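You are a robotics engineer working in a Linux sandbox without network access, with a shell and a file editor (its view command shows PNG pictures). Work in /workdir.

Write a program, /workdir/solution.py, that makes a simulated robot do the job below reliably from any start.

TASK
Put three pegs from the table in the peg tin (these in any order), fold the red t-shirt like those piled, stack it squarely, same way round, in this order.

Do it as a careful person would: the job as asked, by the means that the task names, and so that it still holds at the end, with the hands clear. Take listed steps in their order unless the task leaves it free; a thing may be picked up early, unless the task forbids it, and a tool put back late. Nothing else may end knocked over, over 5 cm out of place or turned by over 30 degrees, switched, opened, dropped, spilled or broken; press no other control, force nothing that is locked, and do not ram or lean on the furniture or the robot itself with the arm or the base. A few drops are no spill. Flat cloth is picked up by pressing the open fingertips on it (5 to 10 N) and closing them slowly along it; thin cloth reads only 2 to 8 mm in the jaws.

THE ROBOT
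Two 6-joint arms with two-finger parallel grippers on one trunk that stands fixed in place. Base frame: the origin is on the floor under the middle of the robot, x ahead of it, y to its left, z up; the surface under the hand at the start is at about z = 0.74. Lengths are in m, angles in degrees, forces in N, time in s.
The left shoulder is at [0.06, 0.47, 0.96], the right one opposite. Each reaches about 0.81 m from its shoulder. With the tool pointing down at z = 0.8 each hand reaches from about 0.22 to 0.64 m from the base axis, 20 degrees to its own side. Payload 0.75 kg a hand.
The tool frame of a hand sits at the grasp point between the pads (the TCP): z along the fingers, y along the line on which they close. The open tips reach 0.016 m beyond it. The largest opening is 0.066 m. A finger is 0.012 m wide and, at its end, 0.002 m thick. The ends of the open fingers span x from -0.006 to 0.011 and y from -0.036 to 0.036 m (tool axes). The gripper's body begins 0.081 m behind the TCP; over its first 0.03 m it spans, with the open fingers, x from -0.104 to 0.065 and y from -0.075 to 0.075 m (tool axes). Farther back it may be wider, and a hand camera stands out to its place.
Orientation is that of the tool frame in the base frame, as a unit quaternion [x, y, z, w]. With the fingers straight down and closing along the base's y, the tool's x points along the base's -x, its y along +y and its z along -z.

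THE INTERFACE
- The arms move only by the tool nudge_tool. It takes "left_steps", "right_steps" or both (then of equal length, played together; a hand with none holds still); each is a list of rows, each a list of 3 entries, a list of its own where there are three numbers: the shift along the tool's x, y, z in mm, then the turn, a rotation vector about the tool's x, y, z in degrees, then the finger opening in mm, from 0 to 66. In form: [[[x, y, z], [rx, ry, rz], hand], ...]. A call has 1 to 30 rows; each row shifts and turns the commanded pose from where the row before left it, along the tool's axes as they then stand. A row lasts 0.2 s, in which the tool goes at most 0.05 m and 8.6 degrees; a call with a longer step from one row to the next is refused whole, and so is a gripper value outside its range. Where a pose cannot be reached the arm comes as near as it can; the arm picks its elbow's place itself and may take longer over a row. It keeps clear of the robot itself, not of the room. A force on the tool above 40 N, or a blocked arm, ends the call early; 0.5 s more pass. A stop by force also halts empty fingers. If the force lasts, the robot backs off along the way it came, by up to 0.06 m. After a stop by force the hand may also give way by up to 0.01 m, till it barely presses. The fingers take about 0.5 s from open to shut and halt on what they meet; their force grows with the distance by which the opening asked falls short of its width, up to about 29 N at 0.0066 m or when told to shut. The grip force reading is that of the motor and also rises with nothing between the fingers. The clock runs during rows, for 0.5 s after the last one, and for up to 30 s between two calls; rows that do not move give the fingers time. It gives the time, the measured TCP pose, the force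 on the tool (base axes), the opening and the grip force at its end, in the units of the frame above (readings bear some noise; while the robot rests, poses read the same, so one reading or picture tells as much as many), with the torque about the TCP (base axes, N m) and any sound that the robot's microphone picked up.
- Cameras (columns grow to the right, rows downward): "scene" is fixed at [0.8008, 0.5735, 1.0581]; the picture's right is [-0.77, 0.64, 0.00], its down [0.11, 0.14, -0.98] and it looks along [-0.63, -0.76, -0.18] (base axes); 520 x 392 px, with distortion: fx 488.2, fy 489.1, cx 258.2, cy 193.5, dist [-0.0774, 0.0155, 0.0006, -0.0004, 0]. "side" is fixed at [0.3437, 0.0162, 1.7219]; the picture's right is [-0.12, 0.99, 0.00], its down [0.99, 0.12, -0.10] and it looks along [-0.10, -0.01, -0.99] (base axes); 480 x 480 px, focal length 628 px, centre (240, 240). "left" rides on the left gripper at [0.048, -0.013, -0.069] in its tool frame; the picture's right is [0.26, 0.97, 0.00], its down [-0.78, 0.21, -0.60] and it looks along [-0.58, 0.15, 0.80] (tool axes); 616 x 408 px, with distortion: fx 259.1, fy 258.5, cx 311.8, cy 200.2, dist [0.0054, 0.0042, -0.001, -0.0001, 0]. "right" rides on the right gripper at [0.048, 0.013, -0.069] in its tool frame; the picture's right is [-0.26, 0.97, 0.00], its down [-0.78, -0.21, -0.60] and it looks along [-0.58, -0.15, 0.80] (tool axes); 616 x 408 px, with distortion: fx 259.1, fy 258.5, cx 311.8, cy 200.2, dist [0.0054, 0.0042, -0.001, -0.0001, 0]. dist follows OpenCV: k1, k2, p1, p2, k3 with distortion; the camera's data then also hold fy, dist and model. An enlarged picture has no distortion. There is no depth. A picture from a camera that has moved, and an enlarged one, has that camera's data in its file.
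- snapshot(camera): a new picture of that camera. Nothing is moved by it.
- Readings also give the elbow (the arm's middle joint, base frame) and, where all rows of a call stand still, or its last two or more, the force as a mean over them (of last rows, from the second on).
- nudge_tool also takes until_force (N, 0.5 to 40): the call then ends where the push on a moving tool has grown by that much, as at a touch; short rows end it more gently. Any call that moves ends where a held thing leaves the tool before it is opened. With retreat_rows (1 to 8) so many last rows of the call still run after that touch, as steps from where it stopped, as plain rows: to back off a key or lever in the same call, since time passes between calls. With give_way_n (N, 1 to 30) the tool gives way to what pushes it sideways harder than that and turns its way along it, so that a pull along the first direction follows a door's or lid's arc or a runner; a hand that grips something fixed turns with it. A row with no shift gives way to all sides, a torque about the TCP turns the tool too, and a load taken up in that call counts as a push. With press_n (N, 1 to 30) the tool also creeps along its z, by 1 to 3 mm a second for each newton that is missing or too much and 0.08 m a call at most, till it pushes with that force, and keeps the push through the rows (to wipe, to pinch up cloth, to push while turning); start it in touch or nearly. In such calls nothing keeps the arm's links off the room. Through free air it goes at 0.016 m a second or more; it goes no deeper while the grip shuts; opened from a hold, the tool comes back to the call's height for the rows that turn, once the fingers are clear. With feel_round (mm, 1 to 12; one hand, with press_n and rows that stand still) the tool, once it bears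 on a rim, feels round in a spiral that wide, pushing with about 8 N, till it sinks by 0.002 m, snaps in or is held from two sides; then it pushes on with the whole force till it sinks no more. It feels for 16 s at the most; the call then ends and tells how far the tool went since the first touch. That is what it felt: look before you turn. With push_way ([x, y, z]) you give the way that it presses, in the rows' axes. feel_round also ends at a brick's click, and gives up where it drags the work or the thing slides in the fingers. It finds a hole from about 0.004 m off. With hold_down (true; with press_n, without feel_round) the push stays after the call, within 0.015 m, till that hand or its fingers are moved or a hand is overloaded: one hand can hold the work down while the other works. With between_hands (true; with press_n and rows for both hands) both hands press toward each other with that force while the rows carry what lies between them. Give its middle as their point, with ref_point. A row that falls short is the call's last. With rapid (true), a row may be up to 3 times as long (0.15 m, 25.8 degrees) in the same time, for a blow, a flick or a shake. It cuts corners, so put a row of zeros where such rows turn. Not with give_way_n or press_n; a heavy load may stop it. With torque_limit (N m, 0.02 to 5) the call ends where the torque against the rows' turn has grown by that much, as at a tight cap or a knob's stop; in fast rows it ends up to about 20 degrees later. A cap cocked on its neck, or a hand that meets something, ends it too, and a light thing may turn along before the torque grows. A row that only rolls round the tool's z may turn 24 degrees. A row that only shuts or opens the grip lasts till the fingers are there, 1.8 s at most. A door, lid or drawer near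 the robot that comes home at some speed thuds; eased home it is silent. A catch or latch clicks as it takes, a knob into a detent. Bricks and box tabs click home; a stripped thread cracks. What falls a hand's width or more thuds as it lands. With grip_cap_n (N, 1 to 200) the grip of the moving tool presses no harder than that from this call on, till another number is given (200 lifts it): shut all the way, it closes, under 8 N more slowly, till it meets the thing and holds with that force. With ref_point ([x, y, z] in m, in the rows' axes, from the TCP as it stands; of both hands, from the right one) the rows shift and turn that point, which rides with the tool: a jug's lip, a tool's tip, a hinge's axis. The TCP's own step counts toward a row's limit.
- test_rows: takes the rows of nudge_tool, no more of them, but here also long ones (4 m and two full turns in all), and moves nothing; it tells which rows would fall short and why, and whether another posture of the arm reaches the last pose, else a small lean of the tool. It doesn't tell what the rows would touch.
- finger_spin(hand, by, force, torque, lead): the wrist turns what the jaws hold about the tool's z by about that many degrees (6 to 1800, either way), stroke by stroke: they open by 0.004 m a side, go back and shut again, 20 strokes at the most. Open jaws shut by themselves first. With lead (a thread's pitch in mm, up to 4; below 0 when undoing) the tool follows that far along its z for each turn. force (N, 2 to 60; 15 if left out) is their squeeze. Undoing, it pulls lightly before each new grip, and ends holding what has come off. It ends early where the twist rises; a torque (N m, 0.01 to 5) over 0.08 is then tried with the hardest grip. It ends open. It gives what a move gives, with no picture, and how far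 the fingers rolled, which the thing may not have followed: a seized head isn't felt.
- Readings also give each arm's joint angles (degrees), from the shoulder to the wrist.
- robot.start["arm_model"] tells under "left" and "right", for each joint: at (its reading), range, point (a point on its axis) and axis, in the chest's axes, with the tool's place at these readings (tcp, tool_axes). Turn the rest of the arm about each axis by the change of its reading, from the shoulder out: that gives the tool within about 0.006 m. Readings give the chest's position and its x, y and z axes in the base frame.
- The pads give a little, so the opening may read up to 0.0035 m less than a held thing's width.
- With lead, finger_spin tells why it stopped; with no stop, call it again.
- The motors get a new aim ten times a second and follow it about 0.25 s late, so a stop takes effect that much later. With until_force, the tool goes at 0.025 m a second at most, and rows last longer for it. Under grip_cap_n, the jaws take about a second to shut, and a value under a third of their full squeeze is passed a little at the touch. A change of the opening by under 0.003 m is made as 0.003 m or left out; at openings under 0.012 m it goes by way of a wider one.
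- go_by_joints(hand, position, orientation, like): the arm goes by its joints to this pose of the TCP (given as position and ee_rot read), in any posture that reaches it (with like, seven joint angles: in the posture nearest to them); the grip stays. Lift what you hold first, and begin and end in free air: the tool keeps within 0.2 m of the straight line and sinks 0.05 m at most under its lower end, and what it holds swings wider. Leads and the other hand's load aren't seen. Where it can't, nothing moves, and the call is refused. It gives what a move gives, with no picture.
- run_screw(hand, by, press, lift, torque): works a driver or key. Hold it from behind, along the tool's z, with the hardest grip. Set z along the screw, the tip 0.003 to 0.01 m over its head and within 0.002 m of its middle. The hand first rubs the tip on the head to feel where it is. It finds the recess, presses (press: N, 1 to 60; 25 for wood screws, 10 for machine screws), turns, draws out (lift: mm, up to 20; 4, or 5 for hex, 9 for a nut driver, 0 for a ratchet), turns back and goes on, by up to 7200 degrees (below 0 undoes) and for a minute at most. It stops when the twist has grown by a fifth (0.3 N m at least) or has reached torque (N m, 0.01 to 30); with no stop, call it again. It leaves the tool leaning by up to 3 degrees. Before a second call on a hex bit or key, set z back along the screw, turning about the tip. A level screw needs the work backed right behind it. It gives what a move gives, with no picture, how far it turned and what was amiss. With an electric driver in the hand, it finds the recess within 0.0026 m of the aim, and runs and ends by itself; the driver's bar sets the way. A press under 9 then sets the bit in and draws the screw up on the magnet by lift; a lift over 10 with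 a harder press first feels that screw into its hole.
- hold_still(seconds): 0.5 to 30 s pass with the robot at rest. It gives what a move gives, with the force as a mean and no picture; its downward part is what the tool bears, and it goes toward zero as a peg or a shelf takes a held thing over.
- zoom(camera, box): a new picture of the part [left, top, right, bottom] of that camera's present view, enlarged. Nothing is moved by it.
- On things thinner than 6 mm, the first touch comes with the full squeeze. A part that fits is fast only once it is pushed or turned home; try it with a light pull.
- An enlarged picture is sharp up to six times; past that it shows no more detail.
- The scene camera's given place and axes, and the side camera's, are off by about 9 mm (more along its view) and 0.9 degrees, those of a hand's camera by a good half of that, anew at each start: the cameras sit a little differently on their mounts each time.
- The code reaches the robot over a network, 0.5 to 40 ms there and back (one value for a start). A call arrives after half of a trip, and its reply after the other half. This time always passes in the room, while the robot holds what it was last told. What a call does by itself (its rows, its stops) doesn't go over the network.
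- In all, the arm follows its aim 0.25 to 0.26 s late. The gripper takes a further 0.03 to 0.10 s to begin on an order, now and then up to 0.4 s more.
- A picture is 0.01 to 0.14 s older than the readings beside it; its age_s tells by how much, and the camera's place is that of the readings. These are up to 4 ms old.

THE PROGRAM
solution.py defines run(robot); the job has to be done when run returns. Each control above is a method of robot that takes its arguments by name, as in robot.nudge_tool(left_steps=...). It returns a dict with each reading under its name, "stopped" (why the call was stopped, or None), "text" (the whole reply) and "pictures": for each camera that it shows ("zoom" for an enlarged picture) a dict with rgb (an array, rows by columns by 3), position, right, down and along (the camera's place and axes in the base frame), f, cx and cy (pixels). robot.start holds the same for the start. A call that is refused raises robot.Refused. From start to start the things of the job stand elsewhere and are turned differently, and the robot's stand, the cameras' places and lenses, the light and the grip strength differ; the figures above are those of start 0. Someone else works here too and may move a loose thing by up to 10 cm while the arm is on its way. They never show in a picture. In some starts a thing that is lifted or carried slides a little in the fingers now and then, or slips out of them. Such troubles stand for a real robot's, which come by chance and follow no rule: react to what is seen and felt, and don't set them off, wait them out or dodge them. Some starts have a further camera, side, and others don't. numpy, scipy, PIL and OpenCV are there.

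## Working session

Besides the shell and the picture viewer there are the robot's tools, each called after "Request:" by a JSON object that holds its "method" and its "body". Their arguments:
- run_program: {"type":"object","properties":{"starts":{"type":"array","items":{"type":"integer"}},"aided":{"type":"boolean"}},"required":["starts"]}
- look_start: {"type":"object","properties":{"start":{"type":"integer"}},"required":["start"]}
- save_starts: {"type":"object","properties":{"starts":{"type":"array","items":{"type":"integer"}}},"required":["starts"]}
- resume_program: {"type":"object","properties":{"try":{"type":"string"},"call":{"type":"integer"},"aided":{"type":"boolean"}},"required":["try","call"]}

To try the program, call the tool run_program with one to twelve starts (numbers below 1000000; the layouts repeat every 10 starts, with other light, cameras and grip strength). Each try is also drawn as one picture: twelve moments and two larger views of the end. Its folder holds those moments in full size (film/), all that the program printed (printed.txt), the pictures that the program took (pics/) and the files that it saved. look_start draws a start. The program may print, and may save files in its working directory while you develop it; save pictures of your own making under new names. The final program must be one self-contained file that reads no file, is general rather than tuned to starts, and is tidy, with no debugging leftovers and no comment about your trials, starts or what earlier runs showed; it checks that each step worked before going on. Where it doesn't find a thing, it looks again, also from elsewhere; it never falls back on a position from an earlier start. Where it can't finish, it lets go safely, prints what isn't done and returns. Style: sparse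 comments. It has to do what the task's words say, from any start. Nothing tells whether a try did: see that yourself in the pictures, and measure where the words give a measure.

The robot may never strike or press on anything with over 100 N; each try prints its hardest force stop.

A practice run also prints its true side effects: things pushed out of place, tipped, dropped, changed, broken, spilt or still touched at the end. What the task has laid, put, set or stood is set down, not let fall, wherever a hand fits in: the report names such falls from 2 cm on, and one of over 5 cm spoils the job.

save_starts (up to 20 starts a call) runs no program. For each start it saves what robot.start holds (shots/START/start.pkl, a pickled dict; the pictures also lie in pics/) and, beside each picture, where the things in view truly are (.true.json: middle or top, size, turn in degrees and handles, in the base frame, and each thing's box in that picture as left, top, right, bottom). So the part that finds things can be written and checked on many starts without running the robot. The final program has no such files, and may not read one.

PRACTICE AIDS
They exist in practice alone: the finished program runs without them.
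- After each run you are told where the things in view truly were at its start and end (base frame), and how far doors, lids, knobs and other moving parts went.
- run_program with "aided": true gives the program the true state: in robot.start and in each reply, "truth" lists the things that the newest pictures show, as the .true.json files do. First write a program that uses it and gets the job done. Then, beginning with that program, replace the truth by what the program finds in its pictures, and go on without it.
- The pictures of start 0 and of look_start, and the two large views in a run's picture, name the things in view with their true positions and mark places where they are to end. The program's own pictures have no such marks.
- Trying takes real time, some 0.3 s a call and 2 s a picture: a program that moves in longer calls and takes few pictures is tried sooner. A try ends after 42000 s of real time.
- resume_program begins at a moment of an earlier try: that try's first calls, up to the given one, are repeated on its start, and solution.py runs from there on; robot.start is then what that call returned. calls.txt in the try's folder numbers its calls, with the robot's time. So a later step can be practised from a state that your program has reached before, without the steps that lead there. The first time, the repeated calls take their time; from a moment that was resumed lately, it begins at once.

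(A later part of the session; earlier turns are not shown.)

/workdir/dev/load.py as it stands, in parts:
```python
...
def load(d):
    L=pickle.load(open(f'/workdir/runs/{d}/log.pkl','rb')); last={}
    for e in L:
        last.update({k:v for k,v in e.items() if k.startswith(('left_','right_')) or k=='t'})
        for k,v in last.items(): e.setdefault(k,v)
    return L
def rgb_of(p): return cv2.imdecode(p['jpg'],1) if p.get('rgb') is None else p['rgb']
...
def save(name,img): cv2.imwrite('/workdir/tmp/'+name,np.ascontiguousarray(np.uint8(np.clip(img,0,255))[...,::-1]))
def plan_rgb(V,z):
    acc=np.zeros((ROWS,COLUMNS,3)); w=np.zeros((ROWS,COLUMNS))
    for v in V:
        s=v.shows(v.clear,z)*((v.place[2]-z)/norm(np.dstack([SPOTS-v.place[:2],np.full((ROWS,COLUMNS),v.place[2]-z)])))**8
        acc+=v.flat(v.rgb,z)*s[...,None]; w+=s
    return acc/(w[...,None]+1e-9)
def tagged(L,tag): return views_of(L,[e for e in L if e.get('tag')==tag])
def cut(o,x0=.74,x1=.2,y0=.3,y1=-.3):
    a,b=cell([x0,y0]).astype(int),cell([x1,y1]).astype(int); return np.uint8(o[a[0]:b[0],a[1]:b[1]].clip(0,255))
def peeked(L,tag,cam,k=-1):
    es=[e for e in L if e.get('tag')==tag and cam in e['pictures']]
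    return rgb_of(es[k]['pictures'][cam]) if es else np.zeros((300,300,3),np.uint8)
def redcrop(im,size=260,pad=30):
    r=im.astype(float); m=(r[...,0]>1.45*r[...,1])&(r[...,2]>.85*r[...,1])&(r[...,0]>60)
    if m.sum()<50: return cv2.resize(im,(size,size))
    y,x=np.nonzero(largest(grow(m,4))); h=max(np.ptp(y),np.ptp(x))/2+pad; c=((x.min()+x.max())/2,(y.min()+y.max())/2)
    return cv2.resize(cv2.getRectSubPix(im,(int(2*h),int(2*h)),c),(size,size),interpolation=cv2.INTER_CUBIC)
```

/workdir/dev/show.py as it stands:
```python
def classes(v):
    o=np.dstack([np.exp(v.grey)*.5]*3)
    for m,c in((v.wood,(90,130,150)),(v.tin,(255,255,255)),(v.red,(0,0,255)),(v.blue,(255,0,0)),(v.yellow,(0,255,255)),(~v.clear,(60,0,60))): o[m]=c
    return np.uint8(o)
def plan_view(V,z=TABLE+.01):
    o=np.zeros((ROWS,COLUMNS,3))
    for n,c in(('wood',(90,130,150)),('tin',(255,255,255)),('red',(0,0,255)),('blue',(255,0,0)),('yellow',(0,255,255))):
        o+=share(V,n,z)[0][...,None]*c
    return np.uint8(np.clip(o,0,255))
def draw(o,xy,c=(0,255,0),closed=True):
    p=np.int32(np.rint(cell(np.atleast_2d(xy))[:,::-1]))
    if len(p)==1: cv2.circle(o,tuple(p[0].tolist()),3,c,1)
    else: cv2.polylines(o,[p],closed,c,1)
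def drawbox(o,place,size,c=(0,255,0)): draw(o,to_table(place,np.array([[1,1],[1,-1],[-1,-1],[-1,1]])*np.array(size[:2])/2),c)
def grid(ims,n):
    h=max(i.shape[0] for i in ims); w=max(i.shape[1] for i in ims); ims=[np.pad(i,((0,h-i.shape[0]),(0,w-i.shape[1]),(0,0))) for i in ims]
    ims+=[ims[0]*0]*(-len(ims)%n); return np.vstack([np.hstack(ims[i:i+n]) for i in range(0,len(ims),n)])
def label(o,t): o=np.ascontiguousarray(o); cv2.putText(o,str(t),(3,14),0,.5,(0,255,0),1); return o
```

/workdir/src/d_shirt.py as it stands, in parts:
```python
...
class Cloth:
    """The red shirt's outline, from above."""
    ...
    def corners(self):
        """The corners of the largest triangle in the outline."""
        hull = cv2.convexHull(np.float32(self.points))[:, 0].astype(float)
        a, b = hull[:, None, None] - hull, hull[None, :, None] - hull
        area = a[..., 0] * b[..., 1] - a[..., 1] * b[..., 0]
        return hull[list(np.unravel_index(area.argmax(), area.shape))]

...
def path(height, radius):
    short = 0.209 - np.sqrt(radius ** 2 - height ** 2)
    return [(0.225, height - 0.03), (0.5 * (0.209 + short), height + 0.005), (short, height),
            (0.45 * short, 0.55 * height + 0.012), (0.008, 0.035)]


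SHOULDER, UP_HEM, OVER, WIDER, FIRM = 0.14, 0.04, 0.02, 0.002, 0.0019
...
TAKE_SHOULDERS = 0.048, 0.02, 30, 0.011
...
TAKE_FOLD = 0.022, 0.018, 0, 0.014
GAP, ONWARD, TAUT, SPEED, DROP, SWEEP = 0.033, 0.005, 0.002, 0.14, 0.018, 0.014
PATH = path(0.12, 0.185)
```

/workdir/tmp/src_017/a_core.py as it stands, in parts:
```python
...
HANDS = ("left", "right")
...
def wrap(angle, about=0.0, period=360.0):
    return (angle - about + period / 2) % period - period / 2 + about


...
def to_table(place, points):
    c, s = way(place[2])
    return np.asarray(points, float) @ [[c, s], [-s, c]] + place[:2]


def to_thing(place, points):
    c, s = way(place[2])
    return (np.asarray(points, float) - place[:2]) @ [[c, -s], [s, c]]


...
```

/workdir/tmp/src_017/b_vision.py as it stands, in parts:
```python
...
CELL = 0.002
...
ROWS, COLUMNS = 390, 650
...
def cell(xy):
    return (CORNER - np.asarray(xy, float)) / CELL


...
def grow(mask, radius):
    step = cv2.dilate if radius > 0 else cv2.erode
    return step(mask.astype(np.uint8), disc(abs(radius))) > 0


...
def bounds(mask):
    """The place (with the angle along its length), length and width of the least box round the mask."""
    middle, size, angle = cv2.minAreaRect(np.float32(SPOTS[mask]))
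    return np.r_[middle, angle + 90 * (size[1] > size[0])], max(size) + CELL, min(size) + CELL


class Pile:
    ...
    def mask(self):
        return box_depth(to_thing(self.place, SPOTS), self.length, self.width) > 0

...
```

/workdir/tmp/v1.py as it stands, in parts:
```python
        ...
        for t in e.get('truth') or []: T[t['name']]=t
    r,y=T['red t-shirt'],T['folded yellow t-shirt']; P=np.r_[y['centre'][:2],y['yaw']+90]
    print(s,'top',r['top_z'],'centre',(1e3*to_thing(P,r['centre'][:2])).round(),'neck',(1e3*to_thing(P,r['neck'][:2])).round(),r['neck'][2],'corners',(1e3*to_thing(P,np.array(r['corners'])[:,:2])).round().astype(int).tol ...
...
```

View /workdir/tmp/a.png

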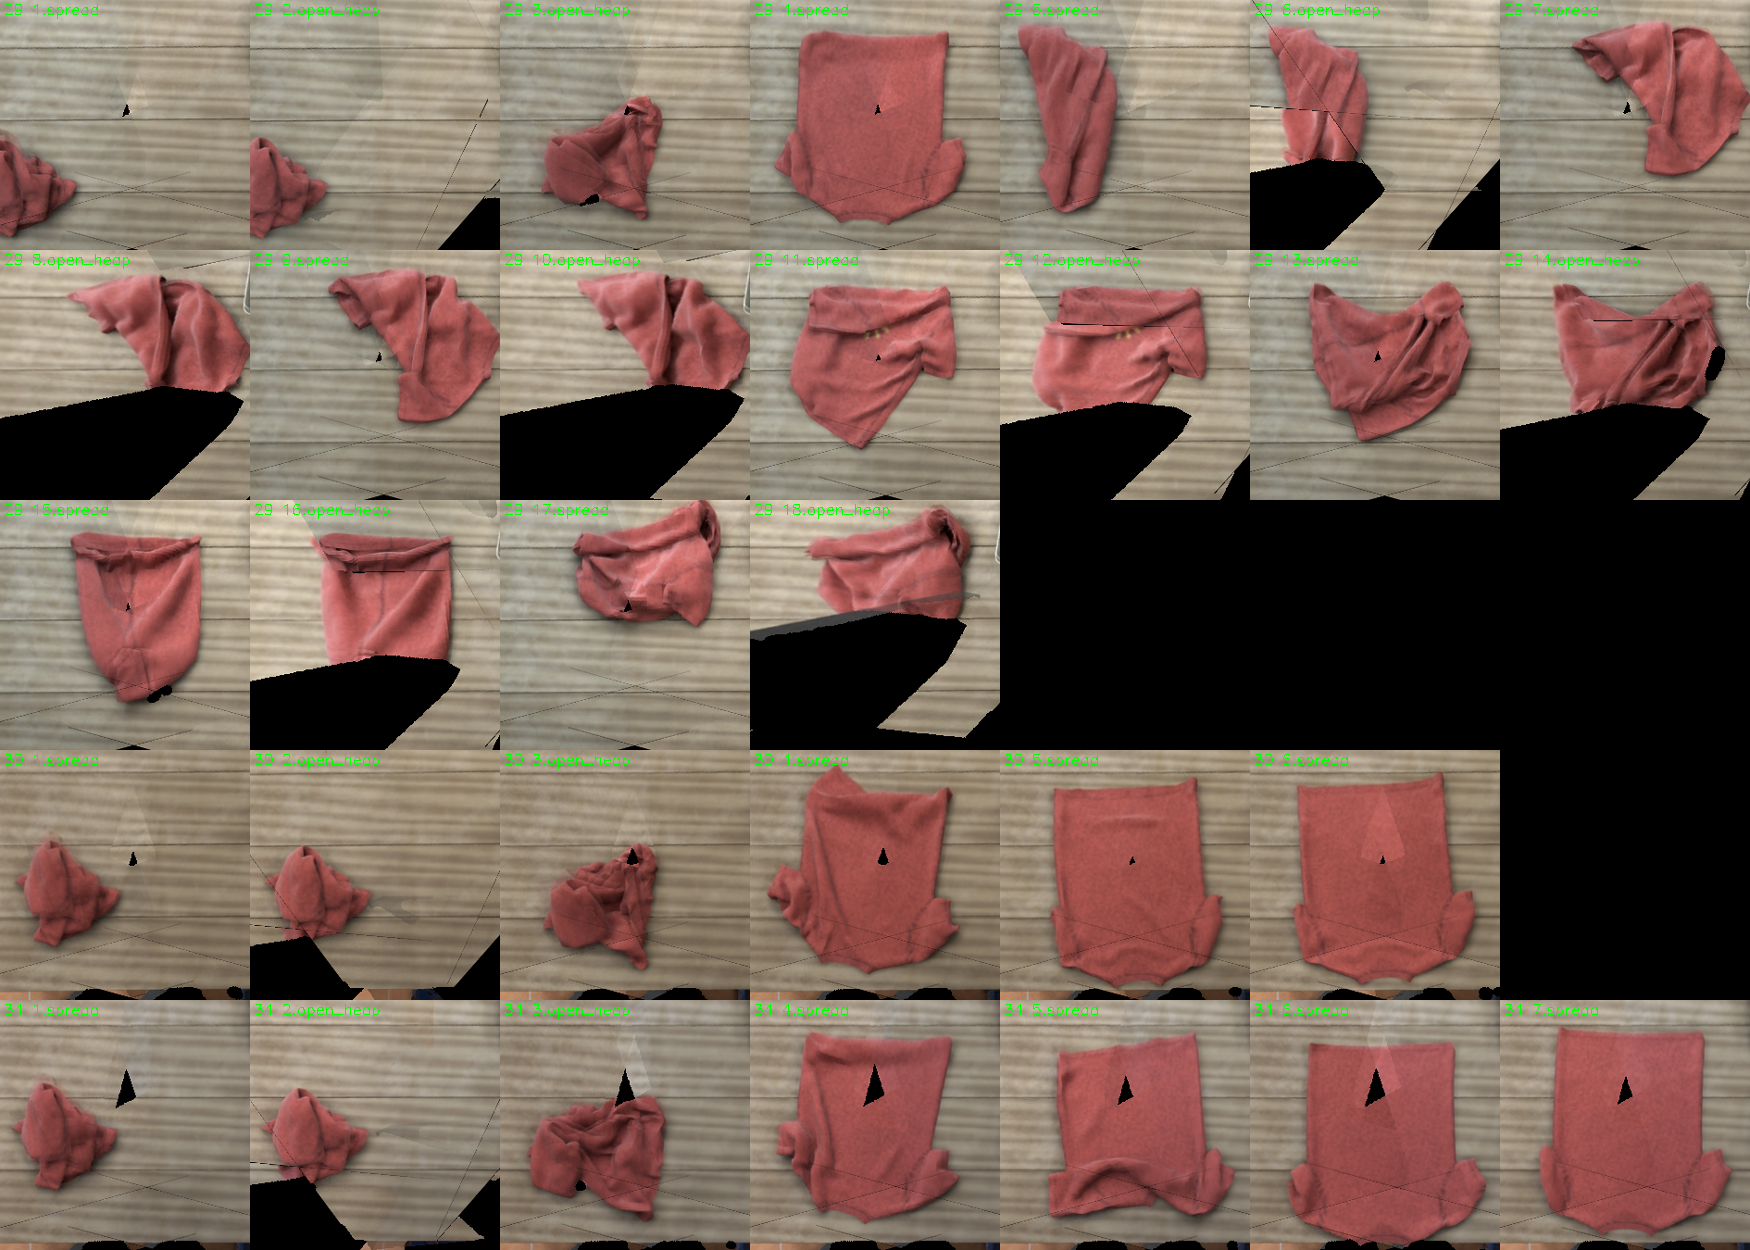

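```bash
cd /workdir && grep -n -A22 "^SEE 4.spread" runs/017_start29/log.txt | cut -c1-250 | tail -20; grep -A4 "^#159" runs/017_start29/log.txt | cut -c1-250;  grep -H "left the tool" runs/01[2347]_start*/log.txt | cut -c1-200
```

```text
227-#156 take<spread_by_shoulders<spread<work rows 17 t 200.1 real 1615  
228-     l [0.32, 0.18, 0.775] [-113.0, -0.0, -0.0] e [5.0, -4.0, 6.0] F [0.1, -1.3, 3.1] w 30.9 
229-     r [0.296, -0.098, 0.775] [107.0, -0.0, 0.0] e [2.0, 2.0, 7.0] F [1.2, 1.7, 2.1] w 32.2
230-#157 pinch<take<spread_by_shoulders<spread rows 4 t 201.5 real 1641  
231-     l [0.315, 0.184, 0.729] [-113.0, -0.0, -0.0] e [8.0, -7.0, 13.0] F [-2.8, 2.7, 15.8] w 30.6 
232-     r [0.294, -0.1, 0.727] [107.0, -0.0, 0.0] e [3.0, 5.0, 15.0] F [-1.7, -3.3, 15.8] w 31.9
233-#158 pinch<take<spread_by_shoulders<spread rows 6 t 203.2 real 1693  
234-     l [0.327, 0.179, 0.733] [-113.0, -0.0, -0.0] e [4.0, -7.0, 9.0] F [-2.8, 3.5, 9.4] w 2.1 
235-     r [0.306, -0.096, 0.731] [107.0, -0.0, 0.0] e [-2.0, 6.0, 11.0] F [-4.2, -5.1, 11.1] w 2.0
236-TAKE <lambda><spread_by_shoulders<spread<work ({left:([0.318, 0.181] [0.924, -0.383]), right:([0.294, -0.098] [0.954, 0.3])} 0.018 0.032 40) -> {left:[0.332, 0.175, 0.74, -112.549, 0.0, 0.0], right:[0.308, -0.094, 0.74, 107.451, 0.0, 0.0]}
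237-#159 lay<spread_by_shoulders<spread<work rows 22 t 207.8 real 1824 FAILED stopped in row 19 (right hand): the held thing left the tool; the commanded pose is now the measured one 
238-     l [0.684, 0.143, 1.12] [-70.0, 51.0, -27.0] e [-39.0, 2.0, 23.0] F [2.1, -1.3, 1.0] w 2.0 
239-     r [0.684, -0.131, 1.12] [70.0, 51.0, 28.0] e [-41.0, -1.0, 25.0] F [2.2, 1.7, 1.4] w 0.0
240-   PEEK 4.spread>lay1 {centre:(0.652 0.133 0.915), top_z:1.155, own_corners:((0.711 0.064 0.784) (0.613 0.195 0.742) (0.576 0.067 0.787) (0.632 0.179 1.047)), lies_open:0.17, neck:(0.598 0.141 1.038)}
241-#161 lay<spread_by_shoulders<spread<work rows 17 t 211.8 real 1920  
242-     l [0.284, 0.143, 0.765] [-70.0, -0.0, -0.0] e [7.0, -1.0, -1.0] F [4.3, -4.0, -3.0] w 2.0 
243-     r [0.284, -0.131, 0.765] [70.0, -0.0, 0.0] e [6.0, 2.0, 0.0] F [3.3, 4.4, -1.5] w 0.0
244-   PEEK 4.spread>lay2 {centre:(0.509 0.133 0.759), top_z:0.79, own_corners:((0.634 0.057 0.748) (0.603 0.197 0.741) (0.577 0.123 0.748) (0.36 0.177 0.741)), lies_open:0.38, neck:(0.38 0.108 0.742)}
245-#163 put_down<lay<spread_by_shoulders<spread rows 2 t 212.8 real 1946  
246-     l [0.276, 0.143, 0.749] [-70.0, -0.0, -0.0] e [11.0, -5.0, 7.0] F [1.3, -0.7, 2.5] w 2.0 
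#159 lay<spread_by_shoulders<spread<work rows 22 t 207.8 real 1824 FAILED stopped in row 19 (right hand): the held thing left the tool; the commanded pose is now the measured one 
     l [0.684, 0.143, 1.12] [-70.0, 51.0, -27.0] e [-39.0, 2.0, 23.0] F [2.1, -1.3, 1.0] w 2.0 
     r [0.684, -0.131, 1.12] [70.0, 51.0, 28.0] e [-41.0, -1.0, 25.0] F [2.2, 1.7, 1.4] w 0.0
   PEEK 4.spread>lay1 {centre:(0.652 0.133 0.915), top_z:1.155, own_corners:((0.711 0.064 0.784) (0.613 0.195 0.742) (0.576 0.067 0.787) (0.632 0.179 1.047)), lies_open:0.17, neck:(0.598 0.141 1.038)}
#161 lay<spread_by_shoulders<spread<work rows 17 t 211.8 real 1920  
runs/012_start6/log.txt:#230 fold<fold_side rows 6 t 236.6 real 3158 FAILED stopped in row 6 (left hand): the held thing left the tool; the commanded pose is now the measured one 
runs/014_start25/log.txt:#207 lay_over<fold_over<fold<work rows 23 t 250.7 real 4225 FAILED stopped in row 4 (left hand): the held thing left the tool; the commanded pose is now the measured one 
runs/014_start27/log.txt:#213 lay_over<fold_over<fold<work rows 23 t 269.5 real 4647 FAILED stopped in row 23 (left hand): the held thing left the tool; the commanded pose is now the measured one 
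runs/014_start30/log.txt:#218 take<take_end<fold_over<fold rows 7 t 265.5 real 4231 FAILED stopped in row 4 (left hand): the held thing left the tool; the commanded pose is now the measured one 
runs/014_start31/log.txt:#30 pick_peg<stow_pegs<work<<module> rows 8 t 44.0 real 229 FAILED stopped in row 2 (right hand): the held thing left the tool; the commanded pose is now the measured one 
runs/017_start29/log.txt:#159 lay<spread_by_shoulders<spread<work rows 22 t 207.8 real 1824 FAILED stopped in row 19 (right hand): the held thing left the tool; the commanded pose is now the measured 
```

```bash
cd /workdir
cat > tmp/v4.py <<'E'
exec(open('/workdir/dev/load.py').read())
ims=[]
for s in sys.argv[2].split(','):
    L=load(f'{sys.argv[1]}_start{s}')
    tags=[t for t in dict.fromkeys(e['tag'] for e in L if e.get('tag')) if '>' not in t]
    for tag in tags[-3:]:
        ims.append(label(redcrop(peeked(L,tag,'side'),200,14),f'{s} {tag}'))
save('a.png',grid(ims,9))
E
python tmp/v4.py 017 28,30,31,32,33,34,35,38,39; cat tmp/t8.py
```

```text
exec(open('/workdir/dev/load.py').read())
import re,os
ims=[]
for s in '25,26,27,29,30'.split(','):
    L=load(f'014_start{s}')
    for tag in [t for t in dict.fromkeys(e['tag'] for e in L if e.get('tag') and 'right' in e['pictures']) if re.search(r'\.fold$',t)][:1]:
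        ims.append(label(cut(plan_rgb(tagged(L,tag),.755),x0=.8,x1=.2,y0=.27,y1=-.23),f'{s} {tag}'))
save('a.png',grid(ims,5))
rows={}
for d in sorted(glob.glob('/workdir/runs/01[34]_*')):
    L=[e for e in load(os.path.basename(d)) if e['call']=='nudge_tool']
    for i,e in enumerate(L[:-1]):
        if e['who'].startswith('pinch') and not L[i+1]['who'].startswith(('pinch','take','let_go')):
            j=i+1
            while j<len(L)-1 and not L[j]['who'].startswith('put_down'): j+=1
            for h in HANDS:
                w=e[h+'_gripper_width']*1e3
                if 1<w<15: rows.setdefault(e['who'].split('<')[2]+'/'+L[i+1]['who'].split('<')[0],[]).append((round(w,1),round(L[j][h+'_gripper_width']*1e3,1)))
for k,v in rows.items():
    v=np.array(v); print(k,len(v),'quartiles',np.percentile(v[:,0],[10,25,50,75]).round(1),'thin',[tuple(x.tolist()) for x in v if x[0]<1.9 or x[1]<1.1])
```

View /workdir/tmp/a.png

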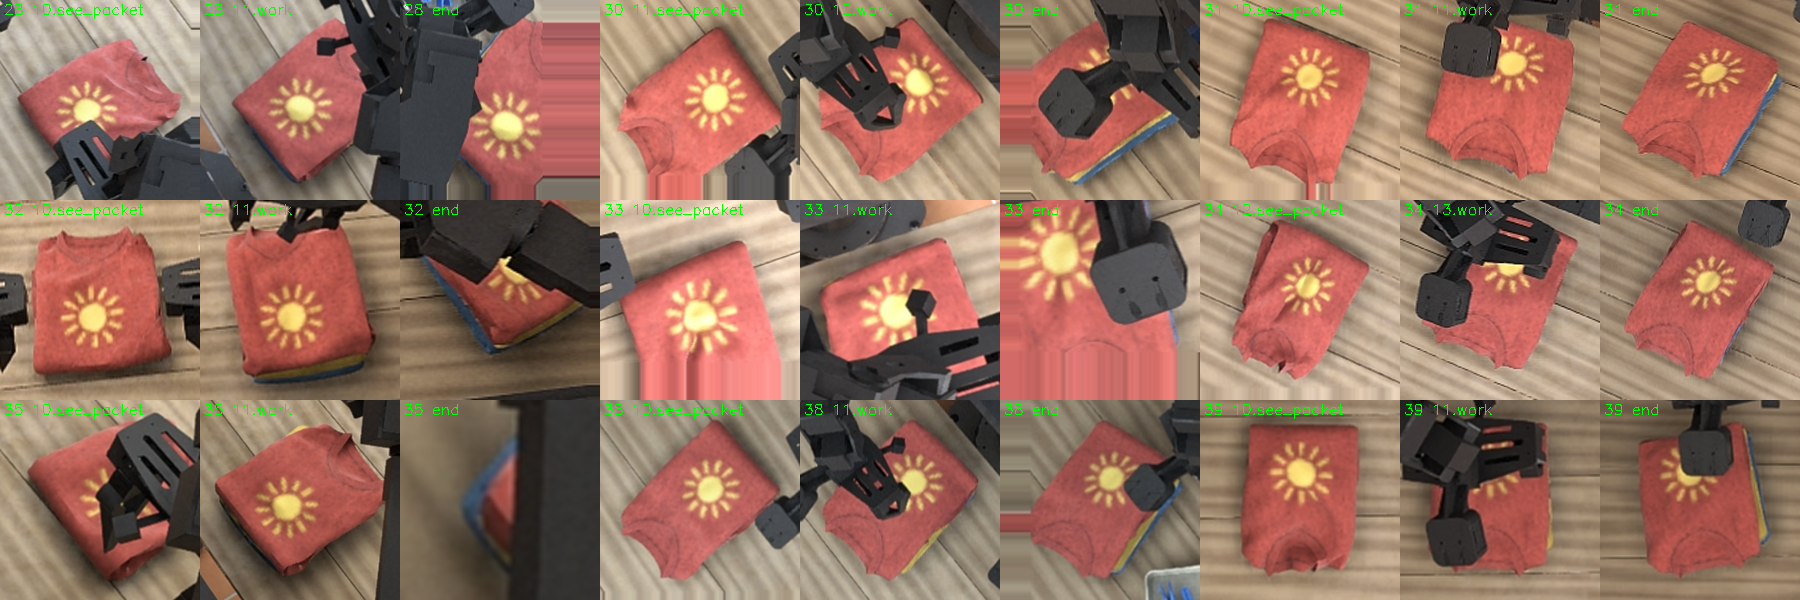

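```bash
cd /workdir && cat > tmp/v5.py <<'E'
exec(open('/workdir/dev/load.py').read())
import re
ims=[]
for s in sys.argv[2].split(','):
    L=load(f'{sys.argv[1]}_start{s}')
    tag=[t for t in dict.fromkeys(e['tag'] for e in L if e.get('tag')) if 'work' in t and '>' not in t][-1]
    V=tagged(L,tag); T={}
    for e in L:
        if e['n']<=V[-1].e['n']+2:
            for t in e.get('truth') or []: T[t['name']]=t
    r,y=T['red t-shirt'],T['folded yellow t-shirt']; P=np.r_[y['centre'][:2],y['yaw']+90]
    line=[l for l in open(f'/workdir/runs/{sys.argv[1]}_start{s}/log.txt') if l.startswith('SEE '+tag)][0]
    est=np.array(eval(line.split('pile')[1]))
    R=[v for v in V if v.hand=='right']
    c=Cloth(R,np.ones((ROWS,COLUMNS),bool),.794,.6)
    p=to_thing(est,c.points); q=to_thing(P,np.r_[np.array(r['corners'])[:,:2],[r['neck'][:2]]])
    b=bounds(c.mask)
    print(s,'pile err',(1e3*to_thing(P,est[:2])).round(),round(est[2]-P[2],1),'seen',(1e3*np.r_[p.max(0),-p.min(0)]-[114.5,94.5]*2).round(),'true corners',(1e3*np.r_[q.max(0),-q.min(0)]-[114.5,94.5]*2).round(),'box',np.round(b[1:],3),'turn',round(wrap(b[0][2]-est[2],0,90),1),'fill',round(c.mask.sum()*CELL**2/b[1]/b[2],3))
    o=np.uint8(plan_rgb(R,.794)); o[c.mask&~grow(c.mask,-1)]=(255,255,255); drawbox(o,P,(.229,.189))
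    for k in to_table(P,q): cv2.circle(o,tuple(np.rint(cell(k)[::-1]).astype(int).tolist()),1,(0,0,255),-1)
    ims.append(label(cv2.resize(cut(o,P[0]+.15,P[0]-.15,P[1]+.15,P[1]-.15),(350,350),interpolation=cv2.INTER_CUBIC),s))
save('a.png',grid(ims,5))
E
python tmp/v5.py 017 28,30,31,32,33,34,35,38,39
```

```text
28 pile err [-10.   0.] 0.6 seen [ 5.  2. -0. -9.] true corners [ 13.  -6.   0. -14.] box [0.236 0.183] turn 0.5 fill 0.911
30 pile err [-2. -1.] 1.3 seen [3. 6. 0. 3.] true corners [-10.  -5.  -2.   0.] box [0.231 0.201] turn 2.9 fill 0.878
31 pile err [-1.  0.] 0.8 seen [ 3. 10.  0.  1.] true corners [-8.  0. -0. -2.] box [0.235 0.202] turn 0.5 fill 0.887
32 pile err [ 6. -1.] 0.4 seen [ 22.   7. -16.   6.] true corners [  8.  -1. -15.  -7.] box [0.234 0.198] turn 4.5 fill 0.881
33 pile err [ 6. -1.] 0.1 seen [6. 7. 2. 4.] true corners [ 0.  3. -1.  2.] box [0.234 0.205] turn 3.2 fill 0.883
34 pile err [-9. -4.] -0.2 seen [ 7. 13. -6. -6.] true corners [ 4.  1. -7. -3.] box [0.232 0.198] turn 1.2 fill 0.902
35 pile err [-6. -1.] 1.5 seen [12.  7.  3. 11.] true corners [ 2. -5.  3. 10.] box [0.238 0.2  ] turn -6.5 fill 0.884
38 pile err [-8. -1.] 0.0 seen [ 3. -5.  9. -3.] true corners [  3. -12.   3. -11.] box [0.242 0.182] turn -1.0 fill 0.912
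39 pile err [-4.  1.] 0.6 seen [ 4. -5. -8.  4.] true corners [  5. -11. -10.   6.] box [0.227 0.19 ] turn -0.3 fill 0.909
```

View /workdir/tmp/a.png

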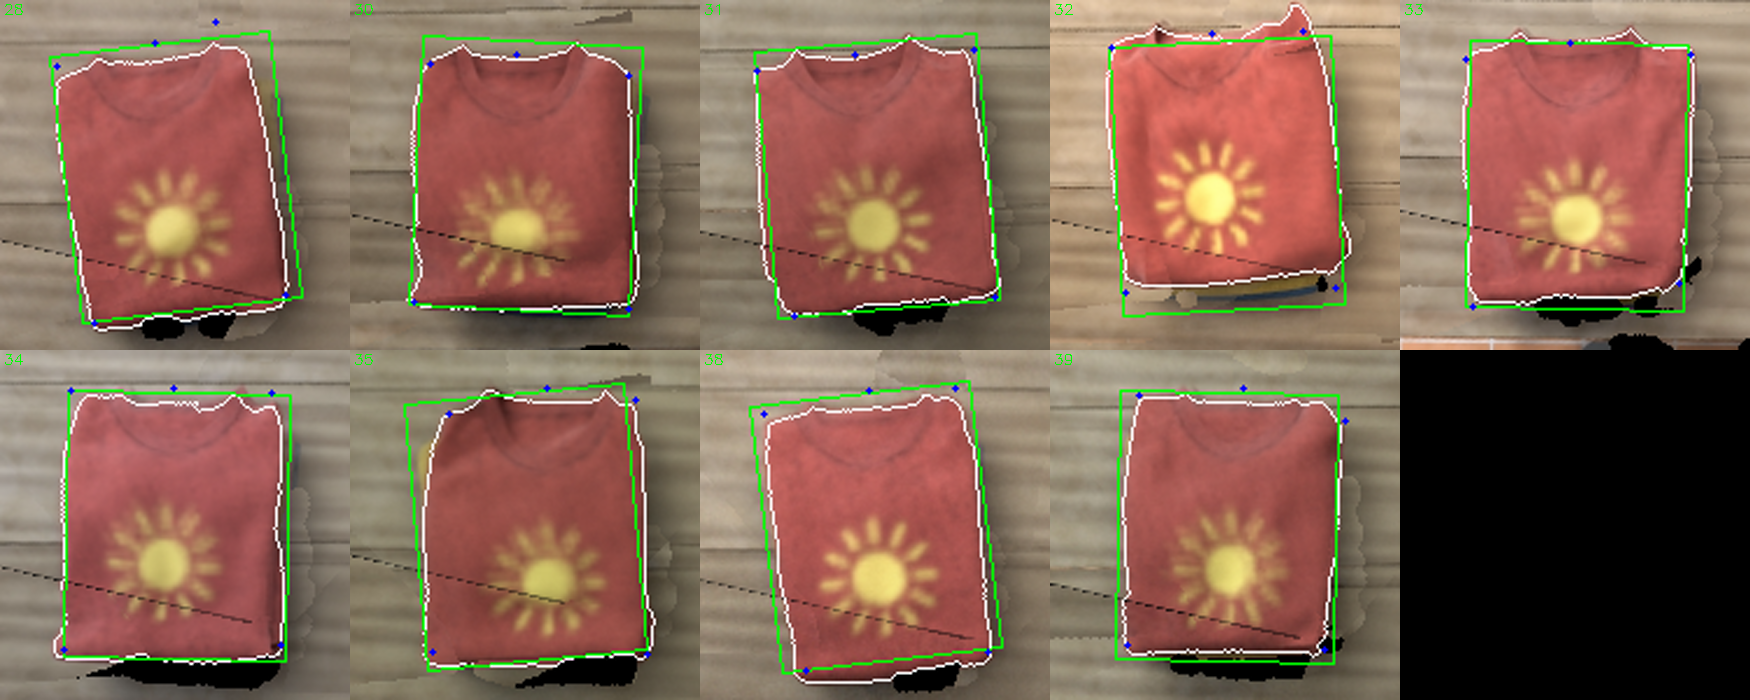

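```bash
cd /workdir
cat > tmp/v6.py <<'E'
exec(open('/workdir/dev/load.py').read())
import os
for d in sorted(glob.glob('/workdir/runs/01[347]_*')):
    L=load(os.path.basename(d)); T=None; tin=None; seq=[]
    for e in L:
        t=e.get('truth') or []
        p=[x for x in t if x['name']=='peg']; k=[x for x in t if x['name']=='peg tin' and 'yaw' in x]
        if k: tin=k[-1]
        if len(p)==3 and 'stow' in e['who']+'' or len(p)==3 and 'seek_pegs' in e['who']: T=(p,tin)
    if T:
        p,tin=T; P=np.r_[tin.get('centre',tin.get('top'))[:2],tin['yaw']]
        print(d[-11:],'tin',P.round(2).tolist(),*[f"({(1e3*to_thing(P,x['centre'][:2])).round().astype(int).tolist()} z{x['centre'][2]:.3f} a{wrap(x['yaw']-P[2],0,180):.0f} t{x.get('tilt')})" for x in p])
E
python tmp/v6.py; grep -A2 "place_peg" runs/017_start31/log.txt | grep -v "^     l\|^--" | cut -c1-150
```

```text
013_start20 tin [0.49, -0.11, 148.0] ([-5, -21] z0.752 a-13 t0) ([7, 20] z0.752 a-16 t0) ([8, -11] z0.768 a-19 t0)
013_start21 tin [0.69, -0.18, -46.0] ([-25, -2] z0.752 a60 t0) ([27, 5] z0.752 a62 t0) ([-2, 8] z0.752 a62 t0)
013_start22 tin [0.66, -0.18, -2.0] ([-12, -13] z0.752 a14 t0) ([-6, 26] z0.752 a13 t0) ([3, 5] z0.747 a13 t90)
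013_start23 tin [0.44, -0.06, -111.0] ([-11, 10] z0.752 a10 t0) ([7, -19] z0.752 a17 t0) ([-1, 21] z0.768 a15 t0)
013_start24 tin [0.72, -0.22, -2.0] ([-17, 18] z0.752 a10 t0) ([-14, -17] z0.752 a-1 t0) ([-3, -10] z0.763 a-3 t23)
013_start25 tin [0.43, -0.06, -5.0] ([9, 23] z0.752 a-16 t0) ([-7, -9] z0.752 a-12 t0) ([-6, 23] z0.761 a-10 t25)
013_start26 tin [0.61, -0.1, 93.0] ([-28, -17] z0.752 a-42 t0) ([16, -3] z0.752 a-44 t0) ([-15, 4] z0.752 a-47 t0)
013_start27 tin [0.43, -0.16, -21.0] ([9, 14] z0.752 a-18 t0) ([-9, -10] z0.752 a-18 t0) ([-8, 17] z0.768 a-15 t0)
013_start28 tin [0.47, -0.16, -123.0] ([-8, 13] z0.752 a15 t0) ([0, -8] z0.752 a15 t0) ([5, 10] z0.764 a7 t21)
013_start29 tin [0.66, -0.11, -10.0] ([-31, 5] z0.752 a52 t0) ([-372, -215] z1.085 a64 t73) ([-1, 6] z0.752 a54 t0)
013_start30 tin [0.49, -0.11, 148.0] ([-8, -20] z0.752 a-12 t0) ([2, 19] z0.752 a-15 t0) ([7, -10] z0.768 a-17 t0)
013_start31 tin [0.69, -0.18, -46.0] ([-23, -1] z0.752 a62 t0) ([24, 2] z0.752 a63 t0) ([-5, 6] z0.752 a62 t0)
014_start20 tin [0.49, -0.11, 148.0] ([-1, -23] z0.752 a-12 t0) ([8, 20] z0.752 a-15 t0) ([11, -14] z0.768 a-18 t0)
014_start21 tin [0.69, -0.18, -46.0] ([-27, -7] z0.752 a64 t0) ([23, -1] z0.752 a60 t0) ([-4, 10] z0.752 a63 t0)
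014_start22 tin [0.66, -0.17, -2.0] ([-18, -19] z0.752 a17 t0) ([-18, 21] z0.752 a16 t0) ([-4, -6] z0.760 a18 t38)
014_start23 tin [0.44, -0.06, -111.0] ([-11, 9] z0.752 a13 t0) ([6, -19] z0.752 a13 t0) ([3, 23] z0.768 a13 t0)
014_start24 tin [0.72, -0.22, -2.0] ([-16, 20] z0.752 a8 t0) ([-22, -10] z0.752 a0 t0) ([-10, -9] z0.768 a0 t0)
014_start25 tin [0.43, -0.06, -5.0] ([8, 22] z0.752 a-12 t0) ([-6, -12] z0.752 a-12 t0) ([-5, 20] z0.768 a-10 t0)
014_start26 tin [0.61, -0.1, 93.0] ([-21, -2] z0.752 a-60 t0) ([12, 2] z0.752 a-47 t0) ([-5, 5] z0.756 a-53 t45)
014_start27 tin [0.43, -0.16, -21.0] ([10, 15] z0.752 a-14 t0) ([-15, -7] z0.752 a-13 t0) ([-8, 17] z0.768 a-16 t0)
014_start28 tin [0.47, -0.16, -123.0] ([-8, 16] z0.752 a15 t0) ([1, -11] z0.752 a15 t0) ([7, 14] z0.764 a6 t20)
014_start29 tin [0.66, -0.11, -9.0] ([-23, 2] z0.752 a45 t0) ([4, -2] z0.752 a44 t0) ([-24, 3] z0.768 a45 t0)
014_start30 tin [0.49, -0.11, 148.0] ([-8, -14] z0.752 a-4 t0) ([6, 21] z0.752 a-17 t0) ([8, -14] z0.752 a-5 t0)
014_start31 tin [0.69, -0.18, -46.0] ([9, 24] z0.747 a31 t90) ([32, -2] z0.752 a60 t146) ([0, -1] z0.763 a52 t19)
017_start28 tin [0.47, -0.16, -123.0] ([-6, 14] z0.752 a16 t0) ([2, -11] z0.752 a14 t0) ([10, 12] z0.764 a7 t22)
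017_start29 tin [0.66, -0.11, -9.0] ([-25, -1] z0.752 a43 t0) ([7, 1] z0.752 a43 t0) ([-24, 3] z0.768 a44 t0)
017_start30 tin [0.49, -0.11, 148.0] ([-9, -22] z0.752 a-12 t0) ([4, 20] z0.752 a-12 t0) ([8, -13] z0.768 a-17 t0)
017_start31 tin [0.7, -0.17, -46.0] ([-28, -6] z0.752 a63 t0) ([26, 0] z0.752 a63 t0) ([-7, 3] z0.784 a-64 t90)
017_start32 tin [0.67, -0.17, -3.0] ([-34, -7] z0.752 a44 t0) ([-26, 26] z0.752 a23 t0) ([11, -19] z0.760 a7 t16)
017_start33 tin [0.44, -0.06, -111.0] ([-6, 17] z0.752 a17 t0) ([9, -10] z0.752 a16 t0) ([-2, 24] z0.768 a14 t0)
017_start34 tin [0.72, -0.22, -2.0] ([-23, -9] z0.752 a3 t0) ([-23, 19] z0.752 a15 t0) ([-13, -8] z0.768 a0 t0)
017_start35 tin [0.43, -0.06, -5.0] ([9, 21] z0.752 a-8 t0) ([-7, -7] z0.752 a-15 t0) ([-5, 23] z0.768 a-12 t0)
017_start36 tin [0.61, -0.1, 93.0] ([-23, 4] z0.752 a-61 t0) ([19, 14] z0.747 a-49 t90) ([-131, 294] z0.748 a-35 t0)
017_start37 tin [0.43, -0.16, -21.0] ([3, 14] z0.752 a-15 t0) ([-10, -7] z0.752 a-10 t0) ([-192, -136] z0.748 a-48 t0)
017_start38 tin [0.47, -0.16, -123.0] ([-8, 9] z0.752 a13 t0) ([-2, -12] z0.752 a17 t0) ([7, 12] z0.768 a13 t0)
017_start39 tin [0.66, -0.11, -9.0] ([-26, -2] z0.752 a48 t0) ([10, 2] z0.752 a44 t0) ([-30, 1] z0.763 a49 t17)
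#29 place_peg<stow_pegs<work<<module> rows 6 t 42.5 real 202  
     r [0.533, -0.15, 0.831] [39.0, 22.0, 15.0] e [-5.0, -2.0, -15.0] F [-0.2, -0.8, -2.1] w 14.1
#31 place_peg<stow_pegs<work<<module> rows 5 t 44.2 real 210  
     r [0.68, -0.152, 0.809] [15.0, 32.0, 9.0] e [-5.0, 2.0, -1.0] F [-9.0, -5.1, 1.8] w 14.1
#32 place_peg<stow_pegs<work<<module> rows 5 t 45.7 real 216  
     r [0.685, -0.154, 0.759] [15.0, 32.0, 9.0] e [-4.0, 5.0, 2.0] F [-9.4, -5.5, 3.9] w 14.1
#33 place_peg<stow_pegs<work<<module> rows 6 t 48.0 real 224  
     r [0.685, -0.154, 0.85] [15.0, 32.0, 9.0] e [-5.0, 1.0, -22.0] F [-0.5, -0.5, -3.6] w 23.1
#35 pick_peg<stow_pegs<work<<module> rows 11 t 51.0 real 233  
#41 place_peg<stow_pegs<work<<module> rows 9 t 59.1 real 260  
     r [0.548, -0.214, 0.842] [30.0, 25.0, 14.0] e [-7.0, 0.0, -12.0] F [-0.8, -0.5, -3.2] w 15.1
#43 place_peg<stow_pegs<work<<module> rows 5 t 60.7 real 269  
     r [0.714, -0.186, 0.82] [15.0, 40.0, 11.0] e [-4.0, 3.0, -2.0] F [-10.6, -3.5, 1.1] w 15.1
#44 place_peg<stow_pegs<work<<module> rows 5 t 62.2 real 275  
     r [0.718, -0.189, 0.768] [15.0, 40.0, 11.0] e [-3.0, 4.0, 2.0] F [-8.4, -3.9, 3.0] w 15.1
#45 place_peg<stow_pegs<work<<module> rows 6 t 64.6 real 283  
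     r [0.718, -0.189, 0.85] [15.0, 40.0, 11.0] e [-6.0, 2.0, -22.0] F [-0.7, 0.0, -3.1] w 24.1
#47 pick_peg<stow_pegs<work<<module> rows 12 t 67.7 real 291  
#113 place_peg<stow_pegs<work<<module> rows 10 t 138.4 real 559  
     r [0.514, -0.156, 0.857] [18.0, 15.0, 10.0] e [-4.0, -1.0, -15.0] F [-0.2, -1.0, -3.9] w 14.1
#115 place_peg<stow_pegs<work<<module> rows 6 t 140.2 real 568  
     r [0.697, -0.169, 0.835] [15.0, 36.0, 10.0] e [-3.0, 1.0, 0.0] F [-5.7, -3.3, 2.0] w 14.1
#116 place_peg<stow_pegs<work<<module> rows 5 t 141.7 real 576  
     r [0.7, -0.17, 0.776] [15.0, 36.0, 10.0] e [0.0, 5.0, 11.0] F [-11.8, -6.0, 6.8] w 14.1
#117 place_peg<stow_pegs<work<<module> rows 6 t 144.5 real 589  
     r [0.7, -0.17, 0.85] [15.0, 36.0, 10.0] e [-5.0, 1.0, -22.0] F [0.0, 0.3, -3.8] w 23.1
#118 seek_tin<seek_pegs<stow_pegs<work rows 6 t 146.2 real 596  
```

```bash
cd /workdir && cat > tmp/v7.py <<'E'
exec(open('/workdir/dev/load.py').read())
L=load('017_start31'); ims=[]
for e in L:
    if 46<e['n']<122 and e['call']!='snapshot': print(e['n'],e['who'][:30],e['text'][:0],[ (t['centre'],t['yaw'],t.get('tilt')) for t in e.get('truth') or [] if t['name']=='peg' and t['centre'][0]<.6])
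for n in (48,110,114,119,120):
    e=[e for e in L if e['n']==n][0]
    for c,p in e['pictures'].items():
        if c in HANDS: ims.append(label(cv2.resize(rgb_of(p),(462,306)),f'{n} {c}'))
save('a.png',grid(ims,4))
E
python tmp/v7.py | cut -c1-140 | head -40
```

```text
47 pick_peg<stow_pegs<work<<modul  [([0.227, -0.165, 0.748], -128.0, 0)]
49 pick_peg<stow_pegs<work<<modul  [([0.227, -0.165, 0.748], -128.0, 0)]
51 pick_peg<stow_pegs<work<<modul  [([0.227, -0.165, 0.748], -128.0, 0)]
52 pick_peg<stow_pegs<work<<modul  [([0.221, -0.166, 0.784], -131.0, 27)]
53 pick_peg<stow_pegs<work<<modul  [([0.223, -0.164, 0.755], -131.0, 27)]
54 pick_peg<stow_pegs<work<<modul  [([0.215, -0.159, 0.748], -131.0, 0)]
55 seek_tin<seek_pegs<stow_pegs<w  [([0.215, -0.159, 0.748], -131.0, 0)]
58 seek_pegs<stow_pegs<work<<modu  [([0.215, -0.159, 0.748], -131.0, 0)]
61 peg_grip<pick_peg<stow_pegs<wo  [([0.215, -0.159, 0.748], -131.0, 0)]
62 pick_peg<stow_pegs<work<<modul  [([0.215, -0.159, 0.748], -131.0, 0)]
64 pick_peg<stow_pegs<work<<modul  [([0.215, -0.159, 0.748], -131.0, 0)]
66 pick_peg<stow_pegs<work<<modul  [([0.215, -0.159, 0.748], -131.0, 0)]
67 pick_peg<stow_pegs<work<<modul  [([0.212, -0.157, 0.787], -134.0, 34)]
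68 pick_peg<stow_pegs<work<<modul  [([0.214, -0.156, 0.758], -134.0, 33)]
69 pick_peg<stow_pegs<work<<modul  [([0.21, -0.152, 0.748], -133.0, 0)]
70 seek_tin<seek_pegs<stow_pegs<w  [([0.21, -0.152, 0.748], -133.0, 0)]
73 seek_pegs<stow_pegs<work<<modu  [([0.21, -0.152, 0.748], -133.0, 0)]
76 peg_grip<pick_peg<stow_pegs<wo  [([0.21, -0.152, 0.748], -133.0, 0)]
77 pick_peg<stow_pegs<work<<modul  [([0.21, -0.152, 0.748], -133.0, 0)]
79 pick_peg<stow_pegs<work<<modul  [([0.21, -0.152, 0.748], -133.0, 0)]
81 pick_peg<stow_pegs<work<<modul  [([0.21, -0.152, 0.748], -133.0, 0)]
82 pick_peg<stow_pegs<work<<modul  [([0.208, -0.151, 0.782], -140.0, 24)]
83 pick_peg<stow_pegs<work<<modul  [([0.208, -0.15, 0.757], -141.0, 29)]
84 pick_peg<stow_pegs<work<<modul  [([0.202, -0.145, 0.748], -140.0, 0)]
85 seek_tin<seek_pegs<stow_pegs<w  [([0.202, -0.145, 0.748], -140.0, 0)]
88 seek_pegs<stow_pegs<work<<modu  [([0.202, -0.145, 0.748], -140.0, 0)]
91 peg_grip<pick_peg<stow_pegs<wo  [([0.202, -0.145, 0.748], -140.0, 0)]
92 pick_peg<stow_pegs<work<<modul  [([0.202, -0.145, 0.748], -140.0, 0)]
94 pick_peg<stow_pegs<work<<modul  [([0.202, -0.145, 0.748], -140.0, 0)]
96 pick_peg<stow_pegs<work<<modul  [([0.202, -0.145, 0.748], -140.0, 0)]
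97 pick_peg<stow_pegs<work<<modul  [([0.202, -0.139, 0.779], -156.0, 37)]
98 pick_peg<stow_pegs<work<<modul  [([0.201, -0.138, 0.759], -155.0, 38)]
99 pick_peg<stow_pegs<work<<modul  [([0.195, -0.133, 0.748], -158.0, 0)]
100 seek_tin<seek_pegs<stow_pegs<w  [([0.195, -0.133, 0.748], -158.0, 0)]
103 seek_pegs<stow_pegs<work<<modu  [([0.195, -0.133, 0.748], -158.0, 0)]
106 peg_grip<pick_peg<stow_pegs<wo  [([0.195, -0.133, 0.748], -158.0, 0)]
107 pick_peg<stow_pegs<work<<modul  [([0.195, -0.133, 0.748], -158.0, 0)]
109 pick_peg<stow_pegs<work<<modul  [([0.195, -0.133, 0.748], -158.0, 0)]
111 pick_peg<stow_pegs<work<<modul  [([0.195, -0.133, 0.748], -158.0, 0)]
112 pick_peg<stow_pegs<work<<modul  [([0.2, -0.135, 0.776], -168.0, 31)]
```

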